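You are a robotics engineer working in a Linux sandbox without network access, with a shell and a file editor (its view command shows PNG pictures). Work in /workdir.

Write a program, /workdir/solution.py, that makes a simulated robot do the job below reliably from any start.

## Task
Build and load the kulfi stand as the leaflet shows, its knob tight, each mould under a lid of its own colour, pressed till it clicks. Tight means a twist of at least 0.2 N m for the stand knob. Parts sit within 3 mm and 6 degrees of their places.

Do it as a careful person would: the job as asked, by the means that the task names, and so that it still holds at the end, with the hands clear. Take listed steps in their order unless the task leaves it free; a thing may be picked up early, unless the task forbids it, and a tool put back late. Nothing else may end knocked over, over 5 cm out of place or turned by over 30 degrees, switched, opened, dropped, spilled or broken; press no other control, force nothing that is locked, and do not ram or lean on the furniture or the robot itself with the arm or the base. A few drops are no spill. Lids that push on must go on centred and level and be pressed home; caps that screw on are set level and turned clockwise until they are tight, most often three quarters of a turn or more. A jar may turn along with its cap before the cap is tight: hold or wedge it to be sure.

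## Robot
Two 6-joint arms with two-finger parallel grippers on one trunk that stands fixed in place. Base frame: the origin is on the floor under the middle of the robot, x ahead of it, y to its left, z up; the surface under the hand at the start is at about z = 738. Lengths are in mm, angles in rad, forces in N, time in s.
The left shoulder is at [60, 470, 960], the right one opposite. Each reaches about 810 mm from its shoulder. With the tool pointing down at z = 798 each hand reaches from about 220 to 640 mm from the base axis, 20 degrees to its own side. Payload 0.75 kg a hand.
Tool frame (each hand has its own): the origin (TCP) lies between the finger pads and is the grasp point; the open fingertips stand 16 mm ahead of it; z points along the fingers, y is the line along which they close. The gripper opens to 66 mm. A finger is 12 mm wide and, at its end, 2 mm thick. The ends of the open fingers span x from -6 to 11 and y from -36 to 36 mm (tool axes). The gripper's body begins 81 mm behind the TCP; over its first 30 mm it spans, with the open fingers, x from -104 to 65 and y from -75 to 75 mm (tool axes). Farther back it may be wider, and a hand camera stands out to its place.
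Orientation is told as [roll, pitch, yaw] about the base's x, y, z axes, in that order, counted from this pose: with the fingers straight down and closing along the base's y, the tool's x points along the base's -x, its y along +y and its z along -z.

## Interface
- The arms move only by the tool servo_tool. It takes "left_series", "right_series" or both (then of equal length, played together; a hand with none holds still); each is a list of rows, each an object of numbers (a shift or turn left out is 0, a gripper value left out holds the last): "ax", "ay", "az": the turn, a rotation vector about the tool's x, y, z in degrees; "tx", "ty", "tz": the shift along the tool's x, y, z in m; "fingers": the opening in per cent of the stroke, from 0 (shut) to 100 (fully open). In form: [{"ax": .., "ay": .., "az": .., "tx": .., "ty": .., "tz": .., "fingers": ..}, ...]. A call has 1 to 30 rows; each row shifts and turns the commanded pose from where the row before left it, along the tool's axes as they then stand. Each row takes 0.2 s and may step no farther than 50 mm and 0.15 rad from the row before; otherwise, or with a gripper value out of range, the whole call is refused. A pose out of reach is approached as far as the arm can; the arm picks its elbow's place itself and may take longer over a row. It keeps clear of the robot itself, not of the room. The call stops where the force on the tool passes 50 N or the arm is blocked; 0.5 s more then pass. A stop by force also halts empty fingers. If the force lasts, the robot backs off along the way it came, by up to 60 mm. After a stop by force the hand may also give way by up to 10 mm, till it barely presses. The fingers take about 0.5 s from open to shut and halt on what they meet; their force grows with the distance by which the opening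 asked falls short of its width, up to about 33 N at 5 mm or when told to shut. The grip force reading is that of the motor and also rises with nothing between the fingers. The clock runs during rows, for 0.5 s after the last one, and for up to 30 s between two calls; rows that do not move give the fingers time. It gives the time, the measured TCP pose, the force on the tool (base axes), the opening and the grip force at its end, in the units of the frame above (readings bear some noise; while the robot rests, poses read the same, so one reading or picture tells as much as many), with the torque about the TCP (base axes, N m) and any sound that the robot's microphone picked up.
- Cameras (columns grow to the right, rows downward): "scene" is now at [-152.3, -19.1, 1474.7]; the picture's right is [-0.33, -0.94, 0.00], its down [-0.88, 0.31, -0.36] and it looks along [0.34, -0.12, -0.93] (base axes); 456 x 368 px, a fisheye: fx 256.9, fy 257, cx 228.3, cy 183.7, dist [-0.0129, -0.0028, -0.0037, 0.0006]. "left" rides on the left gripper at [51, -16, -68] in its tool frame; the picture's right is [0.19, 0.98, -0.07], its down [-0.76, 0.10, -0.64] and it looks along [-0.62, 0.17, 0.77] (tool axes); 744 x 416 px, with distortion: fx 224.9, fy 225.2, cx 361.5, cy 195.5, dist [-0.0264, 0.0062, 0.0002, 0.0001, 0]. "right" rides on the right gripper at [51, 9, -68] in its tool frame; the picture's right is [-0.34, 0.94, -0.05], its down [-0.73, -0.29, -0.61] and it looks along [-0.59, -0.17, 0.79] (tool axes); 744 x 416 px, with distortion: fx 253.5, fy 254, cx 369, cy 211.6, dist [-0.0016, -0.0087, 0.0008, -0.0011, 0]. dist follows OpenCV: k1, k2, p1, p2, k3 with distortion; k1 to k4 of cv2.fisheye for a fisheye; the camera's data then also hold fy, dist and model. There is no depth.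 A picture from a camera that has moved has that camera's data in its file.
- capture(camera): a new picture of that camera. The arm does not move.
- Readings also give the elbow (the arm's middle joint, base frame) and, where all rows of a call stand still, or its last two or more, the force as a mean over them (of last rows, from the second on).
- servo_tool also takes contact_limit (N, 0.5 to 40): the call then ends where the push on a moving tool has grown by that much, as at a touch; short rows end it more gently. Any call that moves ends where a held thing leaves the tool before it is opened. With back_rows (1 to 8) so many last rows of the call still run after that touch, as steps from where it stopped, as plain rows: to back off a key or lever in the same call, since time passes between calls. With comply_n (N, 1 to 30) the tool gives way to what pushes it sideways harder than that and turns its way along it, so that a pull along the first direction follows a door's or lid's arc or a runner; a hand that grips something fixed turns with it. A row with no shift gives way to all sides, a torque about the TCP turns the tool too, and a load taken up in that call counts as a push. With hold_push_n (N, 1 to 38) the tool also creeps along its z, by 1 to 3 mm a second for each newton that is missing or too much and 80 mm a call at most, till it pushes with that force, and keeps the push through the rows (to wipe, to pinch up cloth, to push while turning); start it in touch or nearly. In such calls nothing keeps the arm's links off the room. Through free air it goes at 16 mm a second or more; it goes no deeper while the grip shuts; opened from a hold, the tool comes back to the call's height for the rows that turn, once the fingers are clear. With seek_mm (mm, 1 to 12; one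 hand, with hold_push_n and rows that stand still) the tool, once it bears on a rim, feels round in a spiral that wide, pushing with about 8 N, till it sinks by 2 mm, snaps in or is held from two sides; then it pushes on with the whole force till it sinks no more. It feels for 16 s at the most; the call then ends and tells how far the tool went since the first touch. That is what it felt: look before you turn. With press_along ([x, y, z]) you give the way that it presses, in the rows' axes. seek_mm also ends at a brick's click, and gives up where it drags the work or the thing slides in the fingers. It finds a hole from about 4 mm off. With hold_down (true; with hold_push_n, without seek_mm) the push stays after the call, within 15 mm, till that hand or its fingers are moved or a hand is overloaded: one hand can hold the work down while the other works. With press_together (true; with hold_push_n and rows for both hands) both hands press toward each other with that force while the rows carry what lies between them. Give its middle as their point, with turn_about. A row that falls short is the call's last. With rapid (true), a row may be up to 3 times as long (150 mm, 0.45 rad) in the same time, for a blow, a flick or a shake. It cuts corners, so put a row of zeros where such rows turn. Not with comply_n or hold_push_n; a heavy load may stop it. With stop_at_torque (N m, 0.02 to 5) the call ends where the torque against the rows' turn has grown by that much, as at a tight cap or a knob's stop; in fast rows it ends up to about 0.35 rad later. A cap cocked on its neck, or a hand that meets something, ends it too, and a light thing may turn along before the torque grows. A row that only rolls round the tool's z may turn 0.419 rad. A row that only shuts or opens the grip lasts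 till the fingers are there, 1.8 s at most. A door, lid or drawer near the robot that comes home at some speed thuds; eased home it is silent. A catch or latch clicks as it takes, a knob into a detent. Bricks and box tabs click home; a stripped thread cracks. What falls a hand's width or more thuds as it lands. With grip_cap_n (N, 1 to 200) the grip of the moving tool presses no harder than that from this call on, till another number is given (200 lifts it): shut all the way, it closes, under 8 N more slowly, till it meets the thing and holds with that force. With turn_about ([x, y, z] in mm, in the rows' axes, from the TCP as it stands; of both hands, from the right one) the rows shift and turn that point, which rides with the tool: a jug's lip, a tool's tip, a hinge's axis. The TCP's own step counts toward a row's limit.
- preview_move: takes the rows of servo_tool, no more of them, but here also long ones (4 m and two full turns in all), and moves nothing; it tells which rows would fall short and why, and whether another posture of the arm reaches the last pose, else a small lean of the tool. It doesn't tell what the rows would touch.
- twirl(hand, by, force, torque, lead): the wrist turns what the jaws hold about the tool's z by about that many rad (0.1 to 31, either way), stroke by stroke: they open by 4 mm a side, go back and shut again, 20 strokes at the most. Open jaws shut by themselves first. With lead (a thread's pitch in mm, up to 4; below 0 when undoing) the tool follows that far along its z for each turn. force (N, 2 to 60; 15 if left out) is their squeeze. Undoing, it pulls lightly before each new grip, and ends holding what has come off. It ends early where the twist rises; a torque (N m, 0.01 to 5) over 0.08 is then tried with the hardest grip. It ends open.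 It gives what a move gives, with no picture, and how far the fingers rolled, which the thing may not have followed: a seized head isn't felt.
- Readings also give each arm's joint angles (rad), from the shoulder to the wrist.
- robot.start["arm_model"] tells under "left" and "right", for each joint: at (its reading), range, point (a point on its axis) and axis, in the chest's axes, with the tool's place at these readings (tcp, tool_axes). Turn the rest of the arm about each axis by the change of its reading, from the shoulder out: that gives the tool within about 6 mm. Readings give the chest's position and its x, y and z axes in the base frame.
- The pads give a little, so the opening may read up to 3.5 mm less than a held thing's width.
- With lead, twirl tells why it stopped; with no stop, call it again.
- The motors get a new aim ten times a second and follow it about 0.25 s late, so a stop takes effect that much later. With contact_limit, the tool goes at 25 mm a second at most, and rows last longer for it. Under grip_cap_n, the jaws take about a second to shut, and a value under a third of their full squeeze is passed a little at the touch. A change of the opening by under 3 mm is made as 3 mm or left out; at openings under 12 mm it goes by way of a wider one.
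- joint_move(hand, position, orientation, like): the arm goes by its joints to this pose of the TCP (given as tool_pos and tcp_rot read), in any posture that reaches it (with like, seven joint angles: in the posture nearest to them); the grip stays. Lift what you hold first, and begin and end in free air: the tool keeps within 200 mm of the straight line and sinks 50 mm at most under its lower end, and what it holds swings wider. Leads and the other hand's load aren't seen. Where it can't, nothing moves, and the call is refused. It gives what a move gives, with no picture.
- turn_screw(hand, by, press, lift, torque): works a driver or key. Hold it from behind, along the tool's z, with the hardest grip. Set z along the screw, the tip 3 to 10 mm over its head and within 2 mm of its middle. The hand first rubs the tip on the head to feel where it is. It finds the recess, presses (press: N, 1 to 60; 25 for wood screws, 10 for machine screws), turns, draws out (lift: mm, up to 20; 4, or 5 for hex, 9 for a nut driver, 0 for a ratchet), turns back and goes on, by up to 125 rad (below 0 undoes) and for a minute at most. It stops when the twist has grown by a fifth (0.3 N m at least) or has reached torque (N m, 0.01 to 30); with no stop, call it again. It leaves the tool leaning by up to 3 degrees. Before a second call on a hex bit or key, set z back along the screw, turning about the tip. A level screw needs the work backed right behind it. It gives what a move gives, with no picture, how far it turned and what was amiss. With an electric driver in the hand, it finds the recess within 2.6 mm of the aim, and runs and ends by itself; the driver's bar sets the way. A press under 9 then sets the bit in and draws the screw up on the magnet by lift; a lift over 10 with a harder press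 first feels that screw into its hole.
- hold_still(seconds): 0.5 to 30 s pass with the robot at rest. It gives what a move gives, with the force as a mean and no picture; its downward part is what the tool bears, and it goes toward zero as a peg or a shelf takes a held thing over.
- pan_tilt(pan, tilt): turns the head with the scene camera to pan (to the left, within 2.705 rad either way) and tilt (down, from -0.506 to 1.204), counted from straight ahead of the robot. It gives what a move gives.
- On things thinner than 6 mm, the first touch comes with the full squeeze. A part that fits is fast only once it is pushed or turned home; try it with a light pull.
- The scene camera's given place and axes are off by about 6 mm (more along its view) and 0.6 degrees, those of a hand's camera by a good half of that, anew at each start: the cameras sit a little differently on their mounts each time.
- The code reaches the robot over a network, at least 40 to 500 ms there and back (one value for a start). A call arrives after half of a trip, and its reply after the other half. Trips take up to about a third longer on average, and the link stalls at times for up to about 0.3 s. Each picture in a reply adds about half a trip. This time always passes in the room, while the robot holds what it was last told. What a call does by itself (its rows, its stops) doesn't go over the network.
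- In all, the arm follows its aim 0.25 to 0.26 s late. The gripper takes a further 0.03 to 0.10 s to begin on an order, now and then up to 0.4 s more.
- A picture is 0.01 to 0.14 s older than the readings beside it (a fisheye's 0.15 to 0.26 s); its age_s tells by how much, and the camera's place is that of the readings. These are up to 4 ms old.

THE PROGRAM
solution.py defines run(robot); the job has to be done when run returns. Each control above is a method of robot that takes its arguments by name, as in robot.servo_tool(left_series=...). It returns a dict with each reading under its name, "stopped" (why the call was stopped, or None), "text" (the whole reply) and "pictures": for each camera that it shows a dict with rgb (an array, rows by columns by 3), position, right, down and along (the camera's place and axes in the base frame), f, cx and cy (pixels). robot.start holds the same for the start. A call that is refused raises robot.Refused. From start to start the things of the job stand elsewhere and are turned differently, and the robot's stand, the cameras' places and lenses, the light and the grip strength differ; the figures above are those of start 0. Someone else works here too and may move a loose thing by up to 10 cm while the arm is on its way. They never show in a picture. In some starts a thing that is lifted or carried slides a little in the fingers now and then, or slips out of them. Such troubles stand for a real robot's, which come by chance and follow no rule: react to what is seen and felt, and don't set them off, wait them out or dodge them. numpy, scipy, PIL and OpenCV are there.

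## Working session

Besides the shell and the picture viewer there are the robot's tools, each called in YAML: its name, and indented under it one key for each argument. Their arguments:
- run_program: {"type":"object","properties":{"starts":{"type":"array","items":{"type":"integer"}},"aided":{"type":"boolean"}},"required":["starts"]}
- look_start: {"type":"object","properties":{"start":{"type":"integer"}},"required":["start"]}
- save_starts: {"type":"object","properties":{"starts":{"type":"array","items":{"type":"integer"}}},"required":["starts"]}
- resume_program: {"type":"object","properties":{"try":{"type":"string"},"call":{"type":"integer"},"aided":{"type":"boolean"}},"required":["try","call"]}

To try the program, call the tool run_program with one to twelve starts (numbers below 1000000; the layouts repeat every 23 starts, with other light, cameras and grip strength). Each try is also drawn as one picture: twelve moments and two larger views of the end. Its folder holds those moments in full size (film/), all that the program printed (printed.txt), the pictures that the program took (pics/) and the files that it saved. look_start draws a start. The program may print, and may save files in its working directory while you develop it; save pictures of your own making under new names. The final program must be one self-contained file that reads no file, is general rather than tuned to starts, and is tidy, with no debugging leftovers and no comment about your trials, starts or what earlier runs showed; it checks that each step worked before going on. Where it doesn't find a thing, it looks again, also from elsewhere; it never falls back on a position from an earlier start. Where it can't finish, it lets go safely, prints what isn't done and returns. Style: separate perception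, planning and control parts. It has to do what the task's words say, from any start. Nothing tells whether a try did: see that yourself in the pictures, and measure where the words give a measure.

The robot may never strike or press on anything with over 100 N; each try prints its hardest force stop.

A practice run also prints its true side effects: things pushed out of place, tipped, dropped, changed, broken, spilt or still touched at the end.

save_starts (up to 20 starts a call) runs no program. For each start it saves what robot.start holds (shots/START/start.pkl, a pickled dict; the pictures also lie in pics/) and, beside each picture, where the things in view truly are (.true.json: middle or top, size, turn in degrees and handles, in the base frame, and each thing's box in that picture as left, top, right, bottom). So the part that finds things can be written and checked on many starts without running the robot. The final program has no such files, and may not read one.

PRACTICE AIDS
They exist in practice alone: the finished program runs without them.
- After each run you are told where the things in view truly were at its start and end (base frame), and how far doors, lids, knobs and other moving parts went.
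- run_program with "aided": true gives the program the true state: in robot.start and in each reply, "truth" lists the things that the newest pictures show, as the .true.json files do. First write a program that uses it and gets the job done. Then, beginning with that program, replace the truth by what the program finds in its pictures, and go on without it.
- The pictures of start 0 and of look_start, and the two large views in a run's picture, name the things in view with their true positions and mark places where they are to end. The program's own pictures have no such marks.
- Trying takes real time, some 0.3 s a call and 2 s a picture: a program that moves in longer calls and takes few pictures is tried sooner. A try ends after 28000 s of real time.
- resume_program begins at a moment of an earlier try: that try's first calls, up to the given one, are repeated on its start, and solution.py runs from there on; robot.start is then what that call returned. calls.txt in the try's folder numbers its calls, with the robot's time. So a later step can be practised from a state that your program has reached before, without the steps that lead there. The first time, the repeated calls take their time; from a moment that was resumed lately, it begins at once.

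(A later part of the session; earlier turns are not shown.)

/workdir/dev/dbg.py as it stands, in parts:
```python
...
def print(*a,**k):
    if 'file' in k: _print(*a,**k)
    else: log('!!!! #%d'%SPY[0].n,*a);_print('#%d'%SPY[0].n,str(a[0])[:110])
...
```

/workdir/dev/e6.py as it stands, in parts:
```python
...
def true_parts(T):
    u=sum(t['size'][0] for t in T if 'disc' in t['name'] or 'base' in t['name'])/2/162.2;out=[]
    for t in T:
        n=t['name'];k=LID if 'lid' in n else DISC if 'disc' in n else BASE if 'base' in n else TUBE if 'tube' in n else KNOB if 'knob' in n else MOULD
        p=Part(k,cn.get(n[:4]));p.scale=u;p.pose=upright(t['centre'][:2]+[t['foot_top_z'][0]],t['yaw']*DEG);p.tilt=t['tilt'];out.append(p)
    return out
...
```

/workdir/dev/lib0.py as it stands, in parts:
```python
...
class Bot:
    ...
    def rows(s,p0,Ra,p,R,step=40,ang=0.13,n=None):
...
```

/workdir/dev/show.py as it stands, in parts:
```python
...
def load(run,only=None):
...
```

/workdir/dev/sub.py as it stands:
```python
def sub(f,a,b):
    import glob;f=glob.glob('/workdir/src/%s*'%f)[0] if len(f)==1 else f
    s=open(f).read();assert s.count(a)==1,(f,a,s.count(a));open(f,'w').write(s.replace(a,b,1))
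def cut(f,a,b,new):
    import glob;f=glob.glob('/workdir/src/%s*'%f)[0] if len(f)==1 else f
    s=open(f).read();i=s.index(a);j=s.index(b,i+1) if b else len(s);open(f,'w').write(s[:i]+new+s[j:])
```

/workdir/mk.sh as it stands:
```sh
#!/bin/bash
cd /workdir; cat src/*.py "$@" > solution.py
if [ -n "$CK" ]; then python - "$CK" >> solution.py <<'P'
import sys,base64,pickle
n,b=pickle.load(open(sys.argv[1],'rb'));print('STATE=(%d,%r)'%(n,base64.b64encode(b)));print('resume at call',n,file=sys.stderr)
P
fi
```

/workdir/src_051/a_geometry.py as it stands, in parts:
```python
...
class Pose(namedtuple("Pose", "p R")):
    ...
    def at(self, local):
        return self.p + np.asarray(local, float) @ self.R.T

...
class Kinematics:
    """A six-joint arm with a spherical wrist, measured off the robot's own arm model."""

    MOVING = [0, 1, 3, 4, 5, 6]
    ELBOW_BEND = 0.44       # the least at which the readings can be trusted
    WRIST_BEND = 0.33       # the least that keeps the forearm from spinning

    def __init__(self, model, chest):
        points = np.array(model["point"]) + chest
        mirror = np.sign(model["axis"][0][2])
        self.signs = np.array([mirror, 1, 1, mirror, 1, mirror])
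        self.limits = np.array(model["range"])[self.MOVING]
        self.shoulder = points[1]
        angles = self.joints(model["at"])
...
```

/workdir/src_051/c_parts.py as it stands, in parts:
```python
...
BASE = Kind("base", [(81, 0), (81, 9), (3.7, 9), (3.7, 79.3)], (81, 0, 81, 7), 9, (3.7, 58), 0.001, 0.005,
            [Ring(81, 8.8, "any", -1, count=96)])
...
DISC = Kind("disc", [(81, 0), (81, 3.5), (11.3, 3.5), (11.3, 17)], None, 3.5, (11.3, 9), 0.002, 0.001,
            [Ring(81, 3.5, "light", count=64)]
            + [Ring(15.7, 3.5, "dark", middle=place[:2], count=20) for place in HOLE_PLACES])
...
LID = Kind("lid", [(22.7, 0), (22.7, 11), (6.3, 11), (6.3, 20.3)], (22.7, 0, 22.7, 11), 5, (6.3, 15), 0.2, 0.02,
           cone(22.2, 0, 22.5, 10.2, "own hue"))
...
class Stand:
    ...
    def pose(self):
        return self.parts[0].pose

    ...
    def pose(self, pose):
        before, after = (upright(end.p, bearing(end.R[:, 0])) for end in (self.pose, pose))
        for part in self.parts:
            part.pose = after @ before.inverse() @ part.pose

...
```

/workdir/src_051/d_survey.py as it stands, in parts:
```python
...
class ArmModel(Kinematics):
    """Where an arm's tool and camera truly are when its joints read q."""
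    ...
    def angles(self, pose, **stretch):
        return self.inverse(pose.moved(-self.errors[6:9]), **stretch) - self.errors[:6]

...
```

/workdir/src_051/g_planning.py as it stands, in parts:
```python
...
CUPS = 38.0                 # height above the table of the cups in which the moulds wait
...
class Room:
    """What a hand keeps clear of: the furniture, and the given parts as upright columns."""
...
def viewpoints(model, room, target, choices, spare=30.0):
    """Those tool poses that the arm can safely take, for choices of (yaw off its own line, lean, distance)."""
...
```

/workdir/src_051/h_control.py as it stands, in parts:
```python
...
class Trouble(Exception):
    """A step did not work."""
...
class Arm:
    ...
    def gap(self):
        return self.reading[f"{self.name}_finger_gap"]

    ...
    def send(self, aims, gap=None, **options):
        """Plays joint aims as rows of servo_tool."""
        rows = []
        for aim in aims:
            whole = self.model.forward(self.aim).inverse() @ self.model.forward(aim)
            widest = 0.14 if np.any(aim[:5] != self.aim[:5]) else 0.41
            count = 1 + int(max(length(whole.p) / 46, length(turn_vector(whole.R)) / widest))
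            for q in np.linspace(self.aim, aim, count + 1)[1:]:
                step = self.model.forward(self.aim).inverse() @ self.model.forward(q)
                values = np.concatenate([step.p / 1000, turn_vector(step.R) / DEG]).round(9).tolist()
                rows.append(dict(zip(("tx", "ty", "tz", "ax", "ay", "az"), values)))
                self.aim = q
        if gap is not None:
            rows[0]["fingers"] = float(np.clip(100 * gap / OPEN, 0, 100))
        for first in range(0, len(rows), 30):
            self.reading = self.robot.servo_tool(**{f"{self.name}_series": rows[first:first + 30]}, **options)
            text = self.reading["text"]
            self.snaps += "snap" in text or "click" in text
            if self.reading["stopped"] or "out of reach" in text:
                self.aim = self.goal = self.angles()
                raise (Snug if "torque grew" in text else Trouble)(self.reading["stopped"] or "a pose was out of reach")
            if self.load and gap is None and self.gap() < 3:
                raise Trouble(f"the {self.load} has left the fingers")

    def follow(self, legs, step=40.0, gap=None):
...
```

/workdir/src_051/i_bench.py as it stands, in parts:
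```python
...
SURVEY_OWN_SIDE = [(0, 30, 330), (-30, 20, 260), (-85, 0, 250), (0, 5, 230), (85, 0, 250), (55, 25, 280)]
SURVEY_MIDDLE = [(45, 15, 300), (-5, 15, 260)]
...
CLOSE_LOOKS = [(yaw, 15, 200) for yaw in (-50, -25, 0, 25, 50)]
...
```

```bash
cd /workdir && diff -rq src src_051; grep -n "def margin" -A8 src/a_geometry.py; cd dev && cat > t42.py <<'E'
from common import *
import json
for s in range(23):
    st=pickle.load(open(f'/workdir/shots/{s}/start.pkl','rb'))
    T=[t for t in json.load(open(glob.glob(f'/workdir/shots/{s}/pics/*scene.true.json')[0]))['things'] if 'board' not in t['name']]
    L,R=ArmModel(st,'left'),ArmModel(st,'right');P=true_parts(T);g=lambda k:next(p for p in P if p.kind is k);z=g(BASE).pose.p[2];room=Room(z+CUPS,P)
    col=np.mean([p.at(p.kind.focus) for p in P if p.colour],axis=0)
    out=lambda m,V:'%d:%.2f'%(len(V),max([np.sign(m.shoulder[1])*np.prod(np.sin(m.angles(v)[:2])) for v in V],default=0))
    lids=[viewpoints(L,room,p.at(5),CLOSE_LOOKS) for p in P if p.kind is LID]
    print(s,out(L,viewpoints(L,room,col,SURVEY_OWN_SIDE,40)),out(L,viewpoints(L,room,g(BASE).pose.p,SURVEY_MIDDLE,40)),out(R,viewpoints(R,room,g(DISC).pose.p,SURVEY_OWN_SIDE,40)),out(R,viewpoints(R,room,g(BASE).pose.p,SURVEY_MIDDLE,40)),'lids',min(map(len,lids)),out(L,sum(lids,[])),end=' | ' if s%2==0 else '\n')
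E
python t42.py; (python t11.py $(seq 0 11) > /tmp/a0.txt & python t11.py $(seq 12 22) > /tmp/a1.txt; wait); cat /tmp/a0.txt /tmp/a1.txt > /tmp/before.txt; grep -c . /tmp/before.txt
```

```text
161:    def margin(self, q):
162-        """The least angle that any joint has to spare; negative for the stretched arm."""
163-        low, high = (self.limits + [0.04, -0.04]).T
164-        low[2] = np.arctan2(self.upper[0], self.upper[2]) + self.ELBOW_BEND
165-        low[3], high[3], low[4] = -2.2, 2.2, self.WRIST_BEND
166-        return min((q - low).min(), (high - q).min())
167-
168-
0 6:0.11 2:-0.36 6:-0.03 2:-0.40 lids 3 25:0.01 | 1 6:0.05 2:-0.17 6:-0.00 2:-0.57 lids 2 24:0.02
2 6:0.07 2:-0.35 6:-0.01 2:-0.52 lids 3 26:-0.01 | 3 6:0.11 2:-0.47 6:0.04 2:-0.49 lids 3 26:0.00
4 6:0.04 2:-0.28 6:-0.05 2:-0.57 lids 2 22:-0.00 | 5 6:0.11 2:-0.47 6:0.01 2:-0.50 lids 3 26:0.00
6 6:0.10 2:-0.41 6:0.10 2:-0.32 lids 3 27:0.00 | 7 6:0.07 2:-0.40 6:0.01 2:-0.52 lids 4 28:0.01
8 6:0.05 2:-0.39 6:-0.02 2:-0.51 lids 4 28:0.02 | 9 6:0.12 2:-0.32 6:0.05 2:-0.43 lids 3 27:0.02
10 6:0.11 2:-0.38 6:0.05 2:-0.43 lids 3 28:-0.00 | 11 6:0.05 2:-0.30 6:0.03 2:-0.36 lids 3 27:-0.02
12 6:0.07 2:-0.21 6:-0.10 2:-0.60 lids 0 21:0.01 | 13 6:0.09 2:-0.34 6:0.03 2:-0.40 lids 4 28:0.01
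14 6:0.08 2:-0.18 6:-0.03 2:-0.62 lids 3 22:0.02 | 15 6:0.06 2:-0.35 6:-0.03 2:-0.44 lids 3 26:0.01
16 6:0.08 2:-0.21 6:0.01 2:-0.52 lids 3 25:0.02 | 17 5:0.03 2:-0.18 6:-0.02 2:-0.59 lids 2 23:0.00
18 6:0.05 2:-0.31 6:-0.07 2:-0.54 lids 3 25:0.00 | 19 6:0.11 2:-0.25 6:-0.04 2:-0.57 lids 3 24:0.03
20 6:0.12 2:-0.19 6:-0.03 2:-0.48 lids 3 27:0.05 | 21 6:0.08 2:-0.39 6:-0.07 2:-0.53 lids 3 26:0.01
22 6:0.12 2:-0.22 6:-0.02 2:-0.51 lids 3 25:0.05 | 23
```

```bash
cd /workdir && diff -rq src src_051; cd dev && python - <<'E'
from sub import *
sub('a','''        return min((q - low).min(), (high - q).min())''','''        outward = np.sign(self.shoulder[1]) * np.sin(q[0]) * np.sin(q[1])
        return min((q - low).min(), (high - q).min(), 3 * (self.ELBOW_OUT - outward))''')
sub('a','''    WRIST_BEND =''','''    ELBOW_OUT = 0.22        # the most that the upper arm may lean sideways, where there may be a wall
    WRIST_BEND =''')
sub('h','''            self.reading = self.robot.servo_tool(**{f"{self.name}_series": rows[first:first + 30]}, **options)
            text = self.reading["text"]
            self.snaps += "snap" in text or "click" in text
            if self.reading["stopped"] or "out of reach" in text:
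                self.aim = self.goal = self.angles()
                raise (Snug if "torque grew" in text else Trouble)(self.reading["stopped"] or "a pose was out of reach")
            if self.load and gap is None and self.gap() < 3:
                raise Trouble(f"the {self.load} has left the fingers")
''','''            self.play(rows[first:first + 30], **options)
            if self.load and gap is None and self.gap() < 3:
                raise Trouble(f"the {self.load} has left the fingers")

    def play(self, rows, **options):
        """One call of servo_tool. Where it is cut short, the arm's aim becomes where it stands."""
        try:
            self.reading = self.robot.servo_tool(**{f"{self.name}_series": rows}, **options)
        except self.robot.Refused as refusal:
            self.aim = self.goal = self.angles()
            raise Trouble(f"a move was refused ({refusal})") from refusal
        text = self.reading["text"]
        self.snaps += "snap" in text or "click" in text
        if self.reading["stopped"] or "out of reach" in text:
            self.aim = self.goal = self.angles()
            raise (Snug if "torque grew" in text else Trouble)(self.reading["stopped"] or "a pose was out of reach")
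''')
E
(python t11.py $(seq 0 11) > /tmp/a0.txt & python t11.py $(seq 12 22) > /tmp/a1.txt; wait); cat /tmp/a0.txt /tmp/a1.txt > /tmp/after.txt; diff /tmp/before.txt /tmp/after.txt && echo same; grep -c -e "--\|NOWAY" /tmp/after.txt; grep -e "--\|NOWAY" /tmp/after.txt | head; cd ..; ./mk.sh dev/dbg.py
```

```text
same
0
```

run_program:
  starts: [221,196,184,185,186,187]

```text
start 221: the program ran to its end; ended at 1674 s after 758 calls; force stops 0; side effects: none; picture: runs/052_start221/film.png
truly, at the start (base frame, mm): kulfi stand base middle [490.0, 130.0, 777.0], turned -104.0 degrees; spacer tube middle [445.0, -87.0, 765.0], turned -160.0 degrees; mould holder disc middle [554.0, -119.0, 751.0], turned 161.0 degrees; mango kulfi mould middle [545.0, 382.0, 791.0], turned 24.0 degrees; pistachio kulfi mould middle [596.0, 474.0, 791.0], turned 82.0 degrees; rose kulfi mould middle [633.0, 325.0, 791.0], turned 149.0 degrees; mango kulfi mould middle [526.0, 457.0, 791.0], turned 1.0 degrees; pistachio kulfi mould middle [564.0, 308.0, 791.0], turned -42.0 degrees; rose kulfi mould middle [615.0, 400.0, 791.0], turned 99.0 degrees; stand knob middle [429.0, -171.0, 755.0], turned -100.0 degrees; yellow mould lid middle [494.0, 297.0, 753.0], turned 23.0 degrees; green mould lid middle [398.0, 434.0, 753.0], turned 96.0 degrees; pink mould lid middle [483.0, 370.0, 753.0], turned 121.0 degrees; yellow mould lid middle [423.0, 260.0, 753.0], turned -6.0 degrees; green mould lid middle [468.0, 437.0, 753.0], turned 68.0 degrees; pink mould lid middle [410.0, 340.0, 753.0], turned 5.0 degrees
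truly, at the end (base frame, mm): kulfi stand base middle [323.0, 20.0, 777.0], turned -117.0 degrees; mould holder disc middle [323.0, 19.0, 799.0], turned 164.0 degrees; mango kulfi mould middle [369.0, 63.0, 794.0], turned -14.0 degrees; rose kulfi mould middle [261.0, 38.0, 793.0], turned 99.0 degrees; mango kulfi mould middle [278.0, -26.0, 793.0], turned -63.0 degrees; pistachio kulfi mould middle [338.0, -43.0, 793.0], turned -108.0 degrees; rose kulfi mould middle [384.0, 1.0, 793.0], turned 56.0 degrees; stand knob middle [323.0, 20.0, 822.0], turned 67.0 degrees; yellow mould lid middle [369.0, 63.0, 847.0], turned -7.0 degrees; green mould lid middle [338.0, -43.0, 847.0], turned -34.0 degrees; pink mould lid middle [261.0, 38.0, 847.0], turned 68.0 degrees; yellow mould lid middle [278.0, -26.0, 847.0], turned -43.0 degrees; green mould lid middle [307.0, 80.0, 847.0], turned 16.0 degrees; pink mould lid middle [384.0, 1.0, 847.0], turned -93.0 degrees; mould board middle [520.0, 376.0, 753.0], turned -76.0 degrees; lid board middle [502.0, -164.0, 747.0], turned -80.0 degrees
#754 ALL DONE

start 196: the program ran to its end; ended at 1656 s after 751 calls; force stops 0; side effects: none; picture: runs/052_start196/film.png
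truly, at the start (base frame, mm): kulfi stand base middle [480.0, 103.0, 793.0], turned -61.0 degrees; spacer tube middle [458.0, -117.0, 780.0], turned 38.0 degrees; mould holder disc middle [628.0, -136.0, 766.0], turned 5.0 degrees; pistachio kulfi mould middle [635.0, 443.0, 808.0], turned 114.0 degrees; rose kulfi mould middle [621.0, 284.0, 808.0], turned -41.0 degrees; mango kulfi mould middle [554.0, 370.0, 808.0], turned 95.0 degrees; pistachio kulfi mould middle [547.0, 290.0, 808.0], turned -34.0 degrees; rose kulfi mould middle [628.0, 364.0, 808.0], turned 58.0 degrees; mango kulfi mould middle [561.0, 450.0, 808.0], turned 129.0 degrees; stand knob middle [441.0, -178.0, 770.0], turned -148.0 degrees; green mould lid middle [408.0, 512.0, 766.0], turned -2.0 degrees; pink mould lid middle [488.0, 378.0, 768.0], turned -51.0 degrees; yellow mould lid middle [470.0, 309.0, 768.0], turned 147.0 degrees; green mould lid middle [496.0, 446.0, 768.0], turned -103.0 degrees; pink mould lid middle [412.0, 369.0, 768.0], turned -75.0 degrees; yellow mould lid middle [400.0, 293.0, 768.0], turned -168.0 degrees
truly, at the end (base frame, mm): kulfi stand base middle [318.0, 19.0, 793.0], turned -60.0 degrees; mould holder disc middle [319.0, 20.0, 816.0], turned 39.0 degrees; pistachio kulfi mould middle [372.0, 61.0, 810.0], turned 61.0 degrees; rose kulfi mould middle [308.0, 86.0, 810.0], turned -81.0 degrees; mango kulfi mould middle [258.0, 43.0, 810.0], turned 45.0 degrees; pistachio kulfi mould middle [267.0, -22.0, 810.0], turned -88.0 degrees; rose kulfi mould middle [329.0, -45.0, 810.0], turned 19.0 degrees; mango kulfi mould middle [381.0, -4.0, 810.0], turned 74.0 degrees; stand knob middle [318.0, 19.0, 839.0], turned -110.0 degrees; green mould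 lid middle [267.0, -22.0, 866.0], turned -94.0 degrees; pink mould lid middle [308.0, 86.0, 866.0], turned -95.0 degrees; yellow mould lid middle [258.0, 43.0, 866.0], turned 101.0 degrees; green mould lid middle [371.0, 61.0, 866.0], turned -156.0 degrees; pink mould lid middle [329.0, -45.0, 866.0], turned -158.0 degrees; yellow mould lid middle [381.0, -4.0, 866.0], turned 170.0 degrees; mould board middle [527.0, 372.0, 768.0], turned -95.0 degrees
#747 ALL DONE

start 184: the program ran to its end; ended at 2250 s after 890 calls; force stops 0; side effects: none; picture: runs/052_start184/film.png
truly, at the start (base frame, mm): kulfi stand base middle [482.0, 10.0, 777.0], turned -87.0 degrees; spacer tube middle [664.0, -79.0, 759.0], turned -166.0 degrees; mould holder disc middle [641.0, -256.0, 754.0], turned 1.0 degrees; pistachio kulfi mould middle [613.0, 345.0, 791.0], turned 40.0 degrees; rose kulfi mould middle [631.0, 204.0, 791.0], turned -66.0 degrees; mango kulfi mould middle [556.0, 266.0, 791.0], turned -63.0 degrees; pistachio kulfi mould middle [565.0, 196.0, 791.0], turned -18.0 degrees; rose kulfi mould middle [622.0, 274.0, 791.0], turned -121.0 degrees; mango kulfi mould middle [548.0, 336.0, 791.0], turned -171.0 degrees; stand knob middle [415.0, -123.0, 750.0], turned -39.0 degrees; green mould lid middle [406.0, 421.0, 748.0], turned -169.0 degrees; pink mould lid middle [496.0, 254.0, 755.0], turned 100.0 degrees; yellow mould lid middle [503.0, 178.0, 755.0], turned 56.0 degrees; green mould lid middle [474.0, 319.0, 755.0], turned -90.0 degrees; pink mould lid middle [426.0, 256.0, 755.0], turned 102.0 degrees; yellow mould lid middle [441.0, 174.0, 755.0], turned -7.0 degrees
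truly, at the end (base frame, mm): kulfi stand base middle [309.0, 17.0, 777.0], turned -89.0 degrees; mould holder disc middle [309.0, 18.0, 798.0], turned 119.0 degrees; pistachio kulfi mould middle [280.0, -33.0, 793.0], turned 2.0 degrees; mango kulfi mould middle [251.0, 18.0, 793.0], turned -86.0 degrees; rose kulfi mould middle [338.0, -34.0, 793.0], turned 177.0 degrees; mango kulfi mould middle [368.0, 17.0, 793.0], turned 144.0 degrees; stand knob middle [309.0, 17.0, 819.0], turned -56.0 degrees; green mould lid middle [280.0, -33.0, 842.0], turned 130.0 degrees; pink mould lid middle [281.0, 69.0, 842.0], turned 71.0 degrees; yellow mould lid middle [251.0, 18.0, 842.0], turned 26.0 degrees; green mould lid middle [340.0, 68.0, 842.0], turned -127.0 degrees; pink mould lid middle [338.0, -34.0, 842.0], turned 108.0 degrees; yellow mould lid middle [368.0, 17.0, 842.0], turned -30.0 degrees; mould board middle [533.0, 263.0, 756.0], turned -83.0 degrees
#281 Fitting the disc: the disc did not enter its seat.
#886 ALL DONE

start 185: the program ran to its end; ended at 2897 s after 1132 calls; force stops 0; side effects: none; picture: runs/052_start185/film.png
truly, at the start (base frame, mm): kulfi stand base middle [442.0, 101.0, 785.0], turned -78.0 degrees; spacer tube middle [613.0, -3.0, 767.0], turned 129.0 degrees; mould holder disc middle [569.0, -167.0, 762.0], turned 97.0 degrees; pistachio kulfi mould middle [651.0, 429.0, 799.0], turned 128.0 degrees; rose kulfi mould middle [641.0, 288.0, 799.0], turned -73.0 degrees; mango kulfi mould middle [580.0, 363.0, 799.0], turned 147.0 degrees; pistachio kulfi mould middle [575.0, 292.0, 799.0], turned -98.0 degrees; rose kulfi mould middle [646.0, 358.0, 799.0], turned 151.0 degrees; mango kulfi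 mould middle [585.0, 433.0, 799.0], turned 60.0 degrees; stand knob middle [394.0, -180.0, 758.0], turned -166.0 degrees; green mould lid middle [396.0, 424.0, 756.0], turned 104.0 degrees; pink mould lid middle [518.0, 355.0, 763.0], turned 105.0 degrees; yellow mould lid middle [503.0, 286.0, 763.0], turned 114.0 degrees; green mould lid middle [495.0, 474.0, 763.0], turned -169.0 degrees; pink mould lid middle [456.0, 386.0, 763.0], turned -166.0 degrees; yellow mould lid middle [450.0, 306.0, 763.0], turned -148.0 degrees
truly, at the end (base frame, mm): kulfi stand base middle [309.0, 17.0, 785.0], turned -102.0 degrees; mould holder disc middle [309.0, 17.0, 806.0], turned 175.0 degrees; pistachio kulfi mould middle [344.0, 65.0, 801.0], turned 83.0 degrees; mango kulfi mould middle [251.0, 22.0, 801.0], turned 109.0 degrees; pistachio kulfi mould middle [276.0, -30.0, 801.0], turned -112.0 degrees; rose kulfi mould middle [334.0, -35.0, 801.0], turned -135.0 degrees; mango kulfi mould middle [368.0, 12.0, 801.0], turned 4.0 degrees; stand knob middle [309.0, 17.0, 826.0], turned -106.0 degrees; green mould lid middle [276.0, -30.0, 850.0], turned 103.0 degrees; pink mould lid middle [284.0, 70.0, 850.0], turned 59.0 degrees; yellow mould lid middle [251.0, 22.0, 850.0], turned 69.0 degrees; green mould lid middle [344.0, 65.0, 850.0], turned 139.0 degrees; pink mould lid middle [334.0, -35.0, 850.0], turned -166.0 degrees; yellow mould lid middle [368.0, 12.0, 850.0], turned 180.0 degrees; mould board middle [554.0, 366.0, 763.0], turned -94.0 degrees
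#319 Fitting the pink mould: stopped in row 6 (left hand): the held thing left the tool; the commanded pose is now 
#368 Fitting the pink mould: a pose was out of reach.
#431 Fitting the pink mould: the pink mould was not found.
#528 Fitting the pink mould: the pink mould was not found.
#610 Fitting the pink mould: the pink mould was not found.
#710 Fitting the pink mould: the pink mould is no longer where it was.
#1128 ALL DONE

start 186: the program ran to its end; ended at 1122 s after 469 calls; force stops 0; side effects: none; picture: runs/052_start186/film.png
truly, at the start (base frame, mm): kulfi stand base middle [514.0, 40.0, 774.0], turned 157.0 degrees; spacer tube middle [446.0, -331.0, 762.0], turned 9.0 degrees; mould holder disc middle [599.0, -227.0, 749.0], turned 105.0 degrees; pistachio kulfi mould middle [664.0, 333.0, 788.0], turned 126.0 degrees; rose kulfi mould middle [650.0, 185.0, 788.0], turned -170.0 degrees; mango kulfi mould middle [588.0, 266.0, 788.0], turned 143.0 degrees; pistachio kulfi mould middle [581.0, 192.0, 788.0], turned 154.0 degrees; rose kulfi mould middle [657.0, 259.0, 788.0], turned 178.0 degrees; mango kulfi mould middle [595.0, 339.0, 788.0], turned 14.0 degrees; stand knob middle [472.0, -234.0, 753.0], turned -162.0 degrees; green mould lid middle [440.0, 350.0, 751.0], turned -4.0 degrees; pink mould lid middle [529.0, 275.0, 751.0], turned 102.0 degrees; yellow mould lid middle [519.0, 198.0, 751.0], turned -79.0 degrees; green mould lid middle [518.0, 340.0, 751.0], turned -111.0 degrees; pink mould lid middle [452.0, 281.0, 751.0], turned 154.0 degrees; yellow mould lid middle [445.0, 212.0, 751.0], turned -89.0 degrees
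truly, at the end (base frame, mm): kulfi stand base middle [310.0, 26.0, 774.0], turned 168.0 degrees; spacer tube middle [310.0, 25.0, 764.0], turned 42.0 degrees; mould holder disc middle [310.0, 25.0, 795.0], turned 139.0 degrees; pistachio kulfi mould middle [664.0, 333.0, 788.0], turned 126.0 degrees; rose kulfi mould middle [650.0, 186.0, 788.0], turned -170.0 degrees; mango kulfi mould middle [588.0, 266.0, 788.0], turned 143.0 degrees; pistachio kulfi mould middle [581.0, 192.0, 788.0], turned 154.0 degrees; rose kulfi mould middle [657.0, 259.0, 788.0], turned 178.0 degrees; mango kulfi mould middle [328.0, 330.0, 747.0], turned 16.0 degrees; stand knob middle [310.0, 26.0, 817.0], turned 75.0 degrees; green mould lid middle [440.0, 350.0, 751.0], turned -4.0 degrees; pink mould lid middle [529.0, 276.0, 751.0], turned 102.0 degrees; yellow mould lid middle [519.0, 198.0, 751.0], turned -79.0 degrees; green mould lid middle [517.0, 340.0, 751.0], turned -111.0 degrees; pink mould lid middle [451.0, 281.0, 751.0], turned 154.0 degrees; yellow mould lid middle [445.0, 212.0, 751.0], turned -89.0 degrees
#303 Fitting the yellow mould: nothing bears the yellow mould.
#323 Fitting the yellow mould: nothing bears the yellow mould.
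#362 Fitting the yellow mould: nothing bears the yellow mould.
#382 Fitting the yellow mould: nothing bears the yellow mould.
#402 Fitting the yellow mould: the left hand has no free way.
#415 Fitting the yellow mould: the left hand has no free way.
#427 Fitting the yellow mould: the left hand has no free way.
#440 Fitting the yellow mould: the left hand has no free way.
#452 Fitting the yellow mould: the left hand has no free way.
#465 Fitting the yellow mould: the left hand has no free way.
#465 STOP the yellow mould could not be fitted

start 187: the program ran to its end; ended at 1447 s after 699 calls; force stops 0; side effects: none; picture: runs/052_start187/film.png
truly, at the start (base frame, mm): kulfi stand base middle [590.0, 19.0, 788.0], turned 13.0 degrees; spacer tube middle [398.0, -179.0, 776.0], turned -178.0 degrees; mould holder disc middle [573.0, -322.0, 763.0], turned 119.0 degrees; mango kulfi mould middle [566.0, 262.0, 803.0], turned 69.0 degrees; rose kulfi mould middle [652.0, 203.0, 803.0], turned -67.0 degrees; pistachio kulfi mould middle [618.0, 352.0, 803.0], turned 73.0 degrees; mango kulfi mould middle [549.0, 337.0, 803.0], turned 62.0 degrees; rose kulfi mould middle [635.0, 278.0, 803.0], turned -55.0 degrees; pistachio kulfi mould middle [582.0, 188.0, 803.0], turned -171.0 degrees; stand knob middle [376.0, -300.0, 767.0], turned 16.0 degrees; yellow mould lid middle [486.0, 151.0, 764.0], turned 81.0 degrees; pink mould lid middle [494.0, 254.0, 764.0], turned -43.0 degrees; green mould lid middle [431.0, 389.0, 756.0], turned -88.0 degrees; yellow mould lid middle [391.0, 169.0, 761.0], turned -102.0 degrees; pink mould lid middle [434.0, 218.0, 764.0], turned -69.0 degrees; green mould lid middle [485.0, 326.0, 764.0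], turned -88.0 degrees
truly, at the end (base frame, mm): kulfi stand base middle [316.0, 9.0, 788.0], turned 9.0 degrees; mould holder disc middle [316.0, 9.0, 810.0], turned 167.0 degrees; mango kulfi mould middle [361.0, 54.0, 805.0], turned 38.0 degrees; pistachio kulfi mould middle [379.0, -7.0, 805.0], turned 21.0 degrees; mango kulfi mould middle [274.0, -37.0, 805.0], turned 7.0 degrees; rose kulfi mould middle [335.0, -52.0, 805.0], turned -128.0 degrees; pistachio kulfi mould middle [256.0, 23.0, 805.0], turned -171.0 degrees; stand knob middle [316.0, 9.0, 833.0], turned -12.0 degrees; yellow mould lid middle [361.0, 54.0, 858.0], turned 66.0 degrees; pink mould lid middle [299.0, 69.0, 858.0], turned -73.0 degrees; green mould lid middle [376.0, -4.0, 858.0], turned 162.0 degrees; yellow mould lid middle [274.0, -37.0, 858.0], turned -121.0 degrees; pink mould lid middle [335.0, -52.0, 858.0], turned -136.0 degrees; green mould lid middle [256.0, 23.0, 858.0], turned -142.0 degrees; lid board middle [496.0, -285.0, 759.0], turned -97.0 degrees; mould board middle [540.0, 258.0, 765.0], turned -77.0 degrees
#437 Fitting the yellow mould: it does not show on its seat.
#695 ALL DONE
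```

```bash
cd /workdir && ls runs | tail -20 && wc -l src/*.py
```

```text
048_start178
049_start178
050_start192
050_start193
050_start194
050_start195
050_start197
050_start198
051_start199
051_start200
051_start201
051_start204
051_start205
051_start206
052_start184
052_start185
052_start186
052_start187
052_start196
052_start221
  170 src/a_geometry.py
  251 src/b_vision.py
  217 src/c_parts.py
  200 src/d_survey.py
   36 src/e_leaflet.py
   71 src/f_tracking.py
  209 src/g_planning.py
  380 src/h_control.py
  162 src/i_bench.py
  236 src/j_job.py
 1932 total
```

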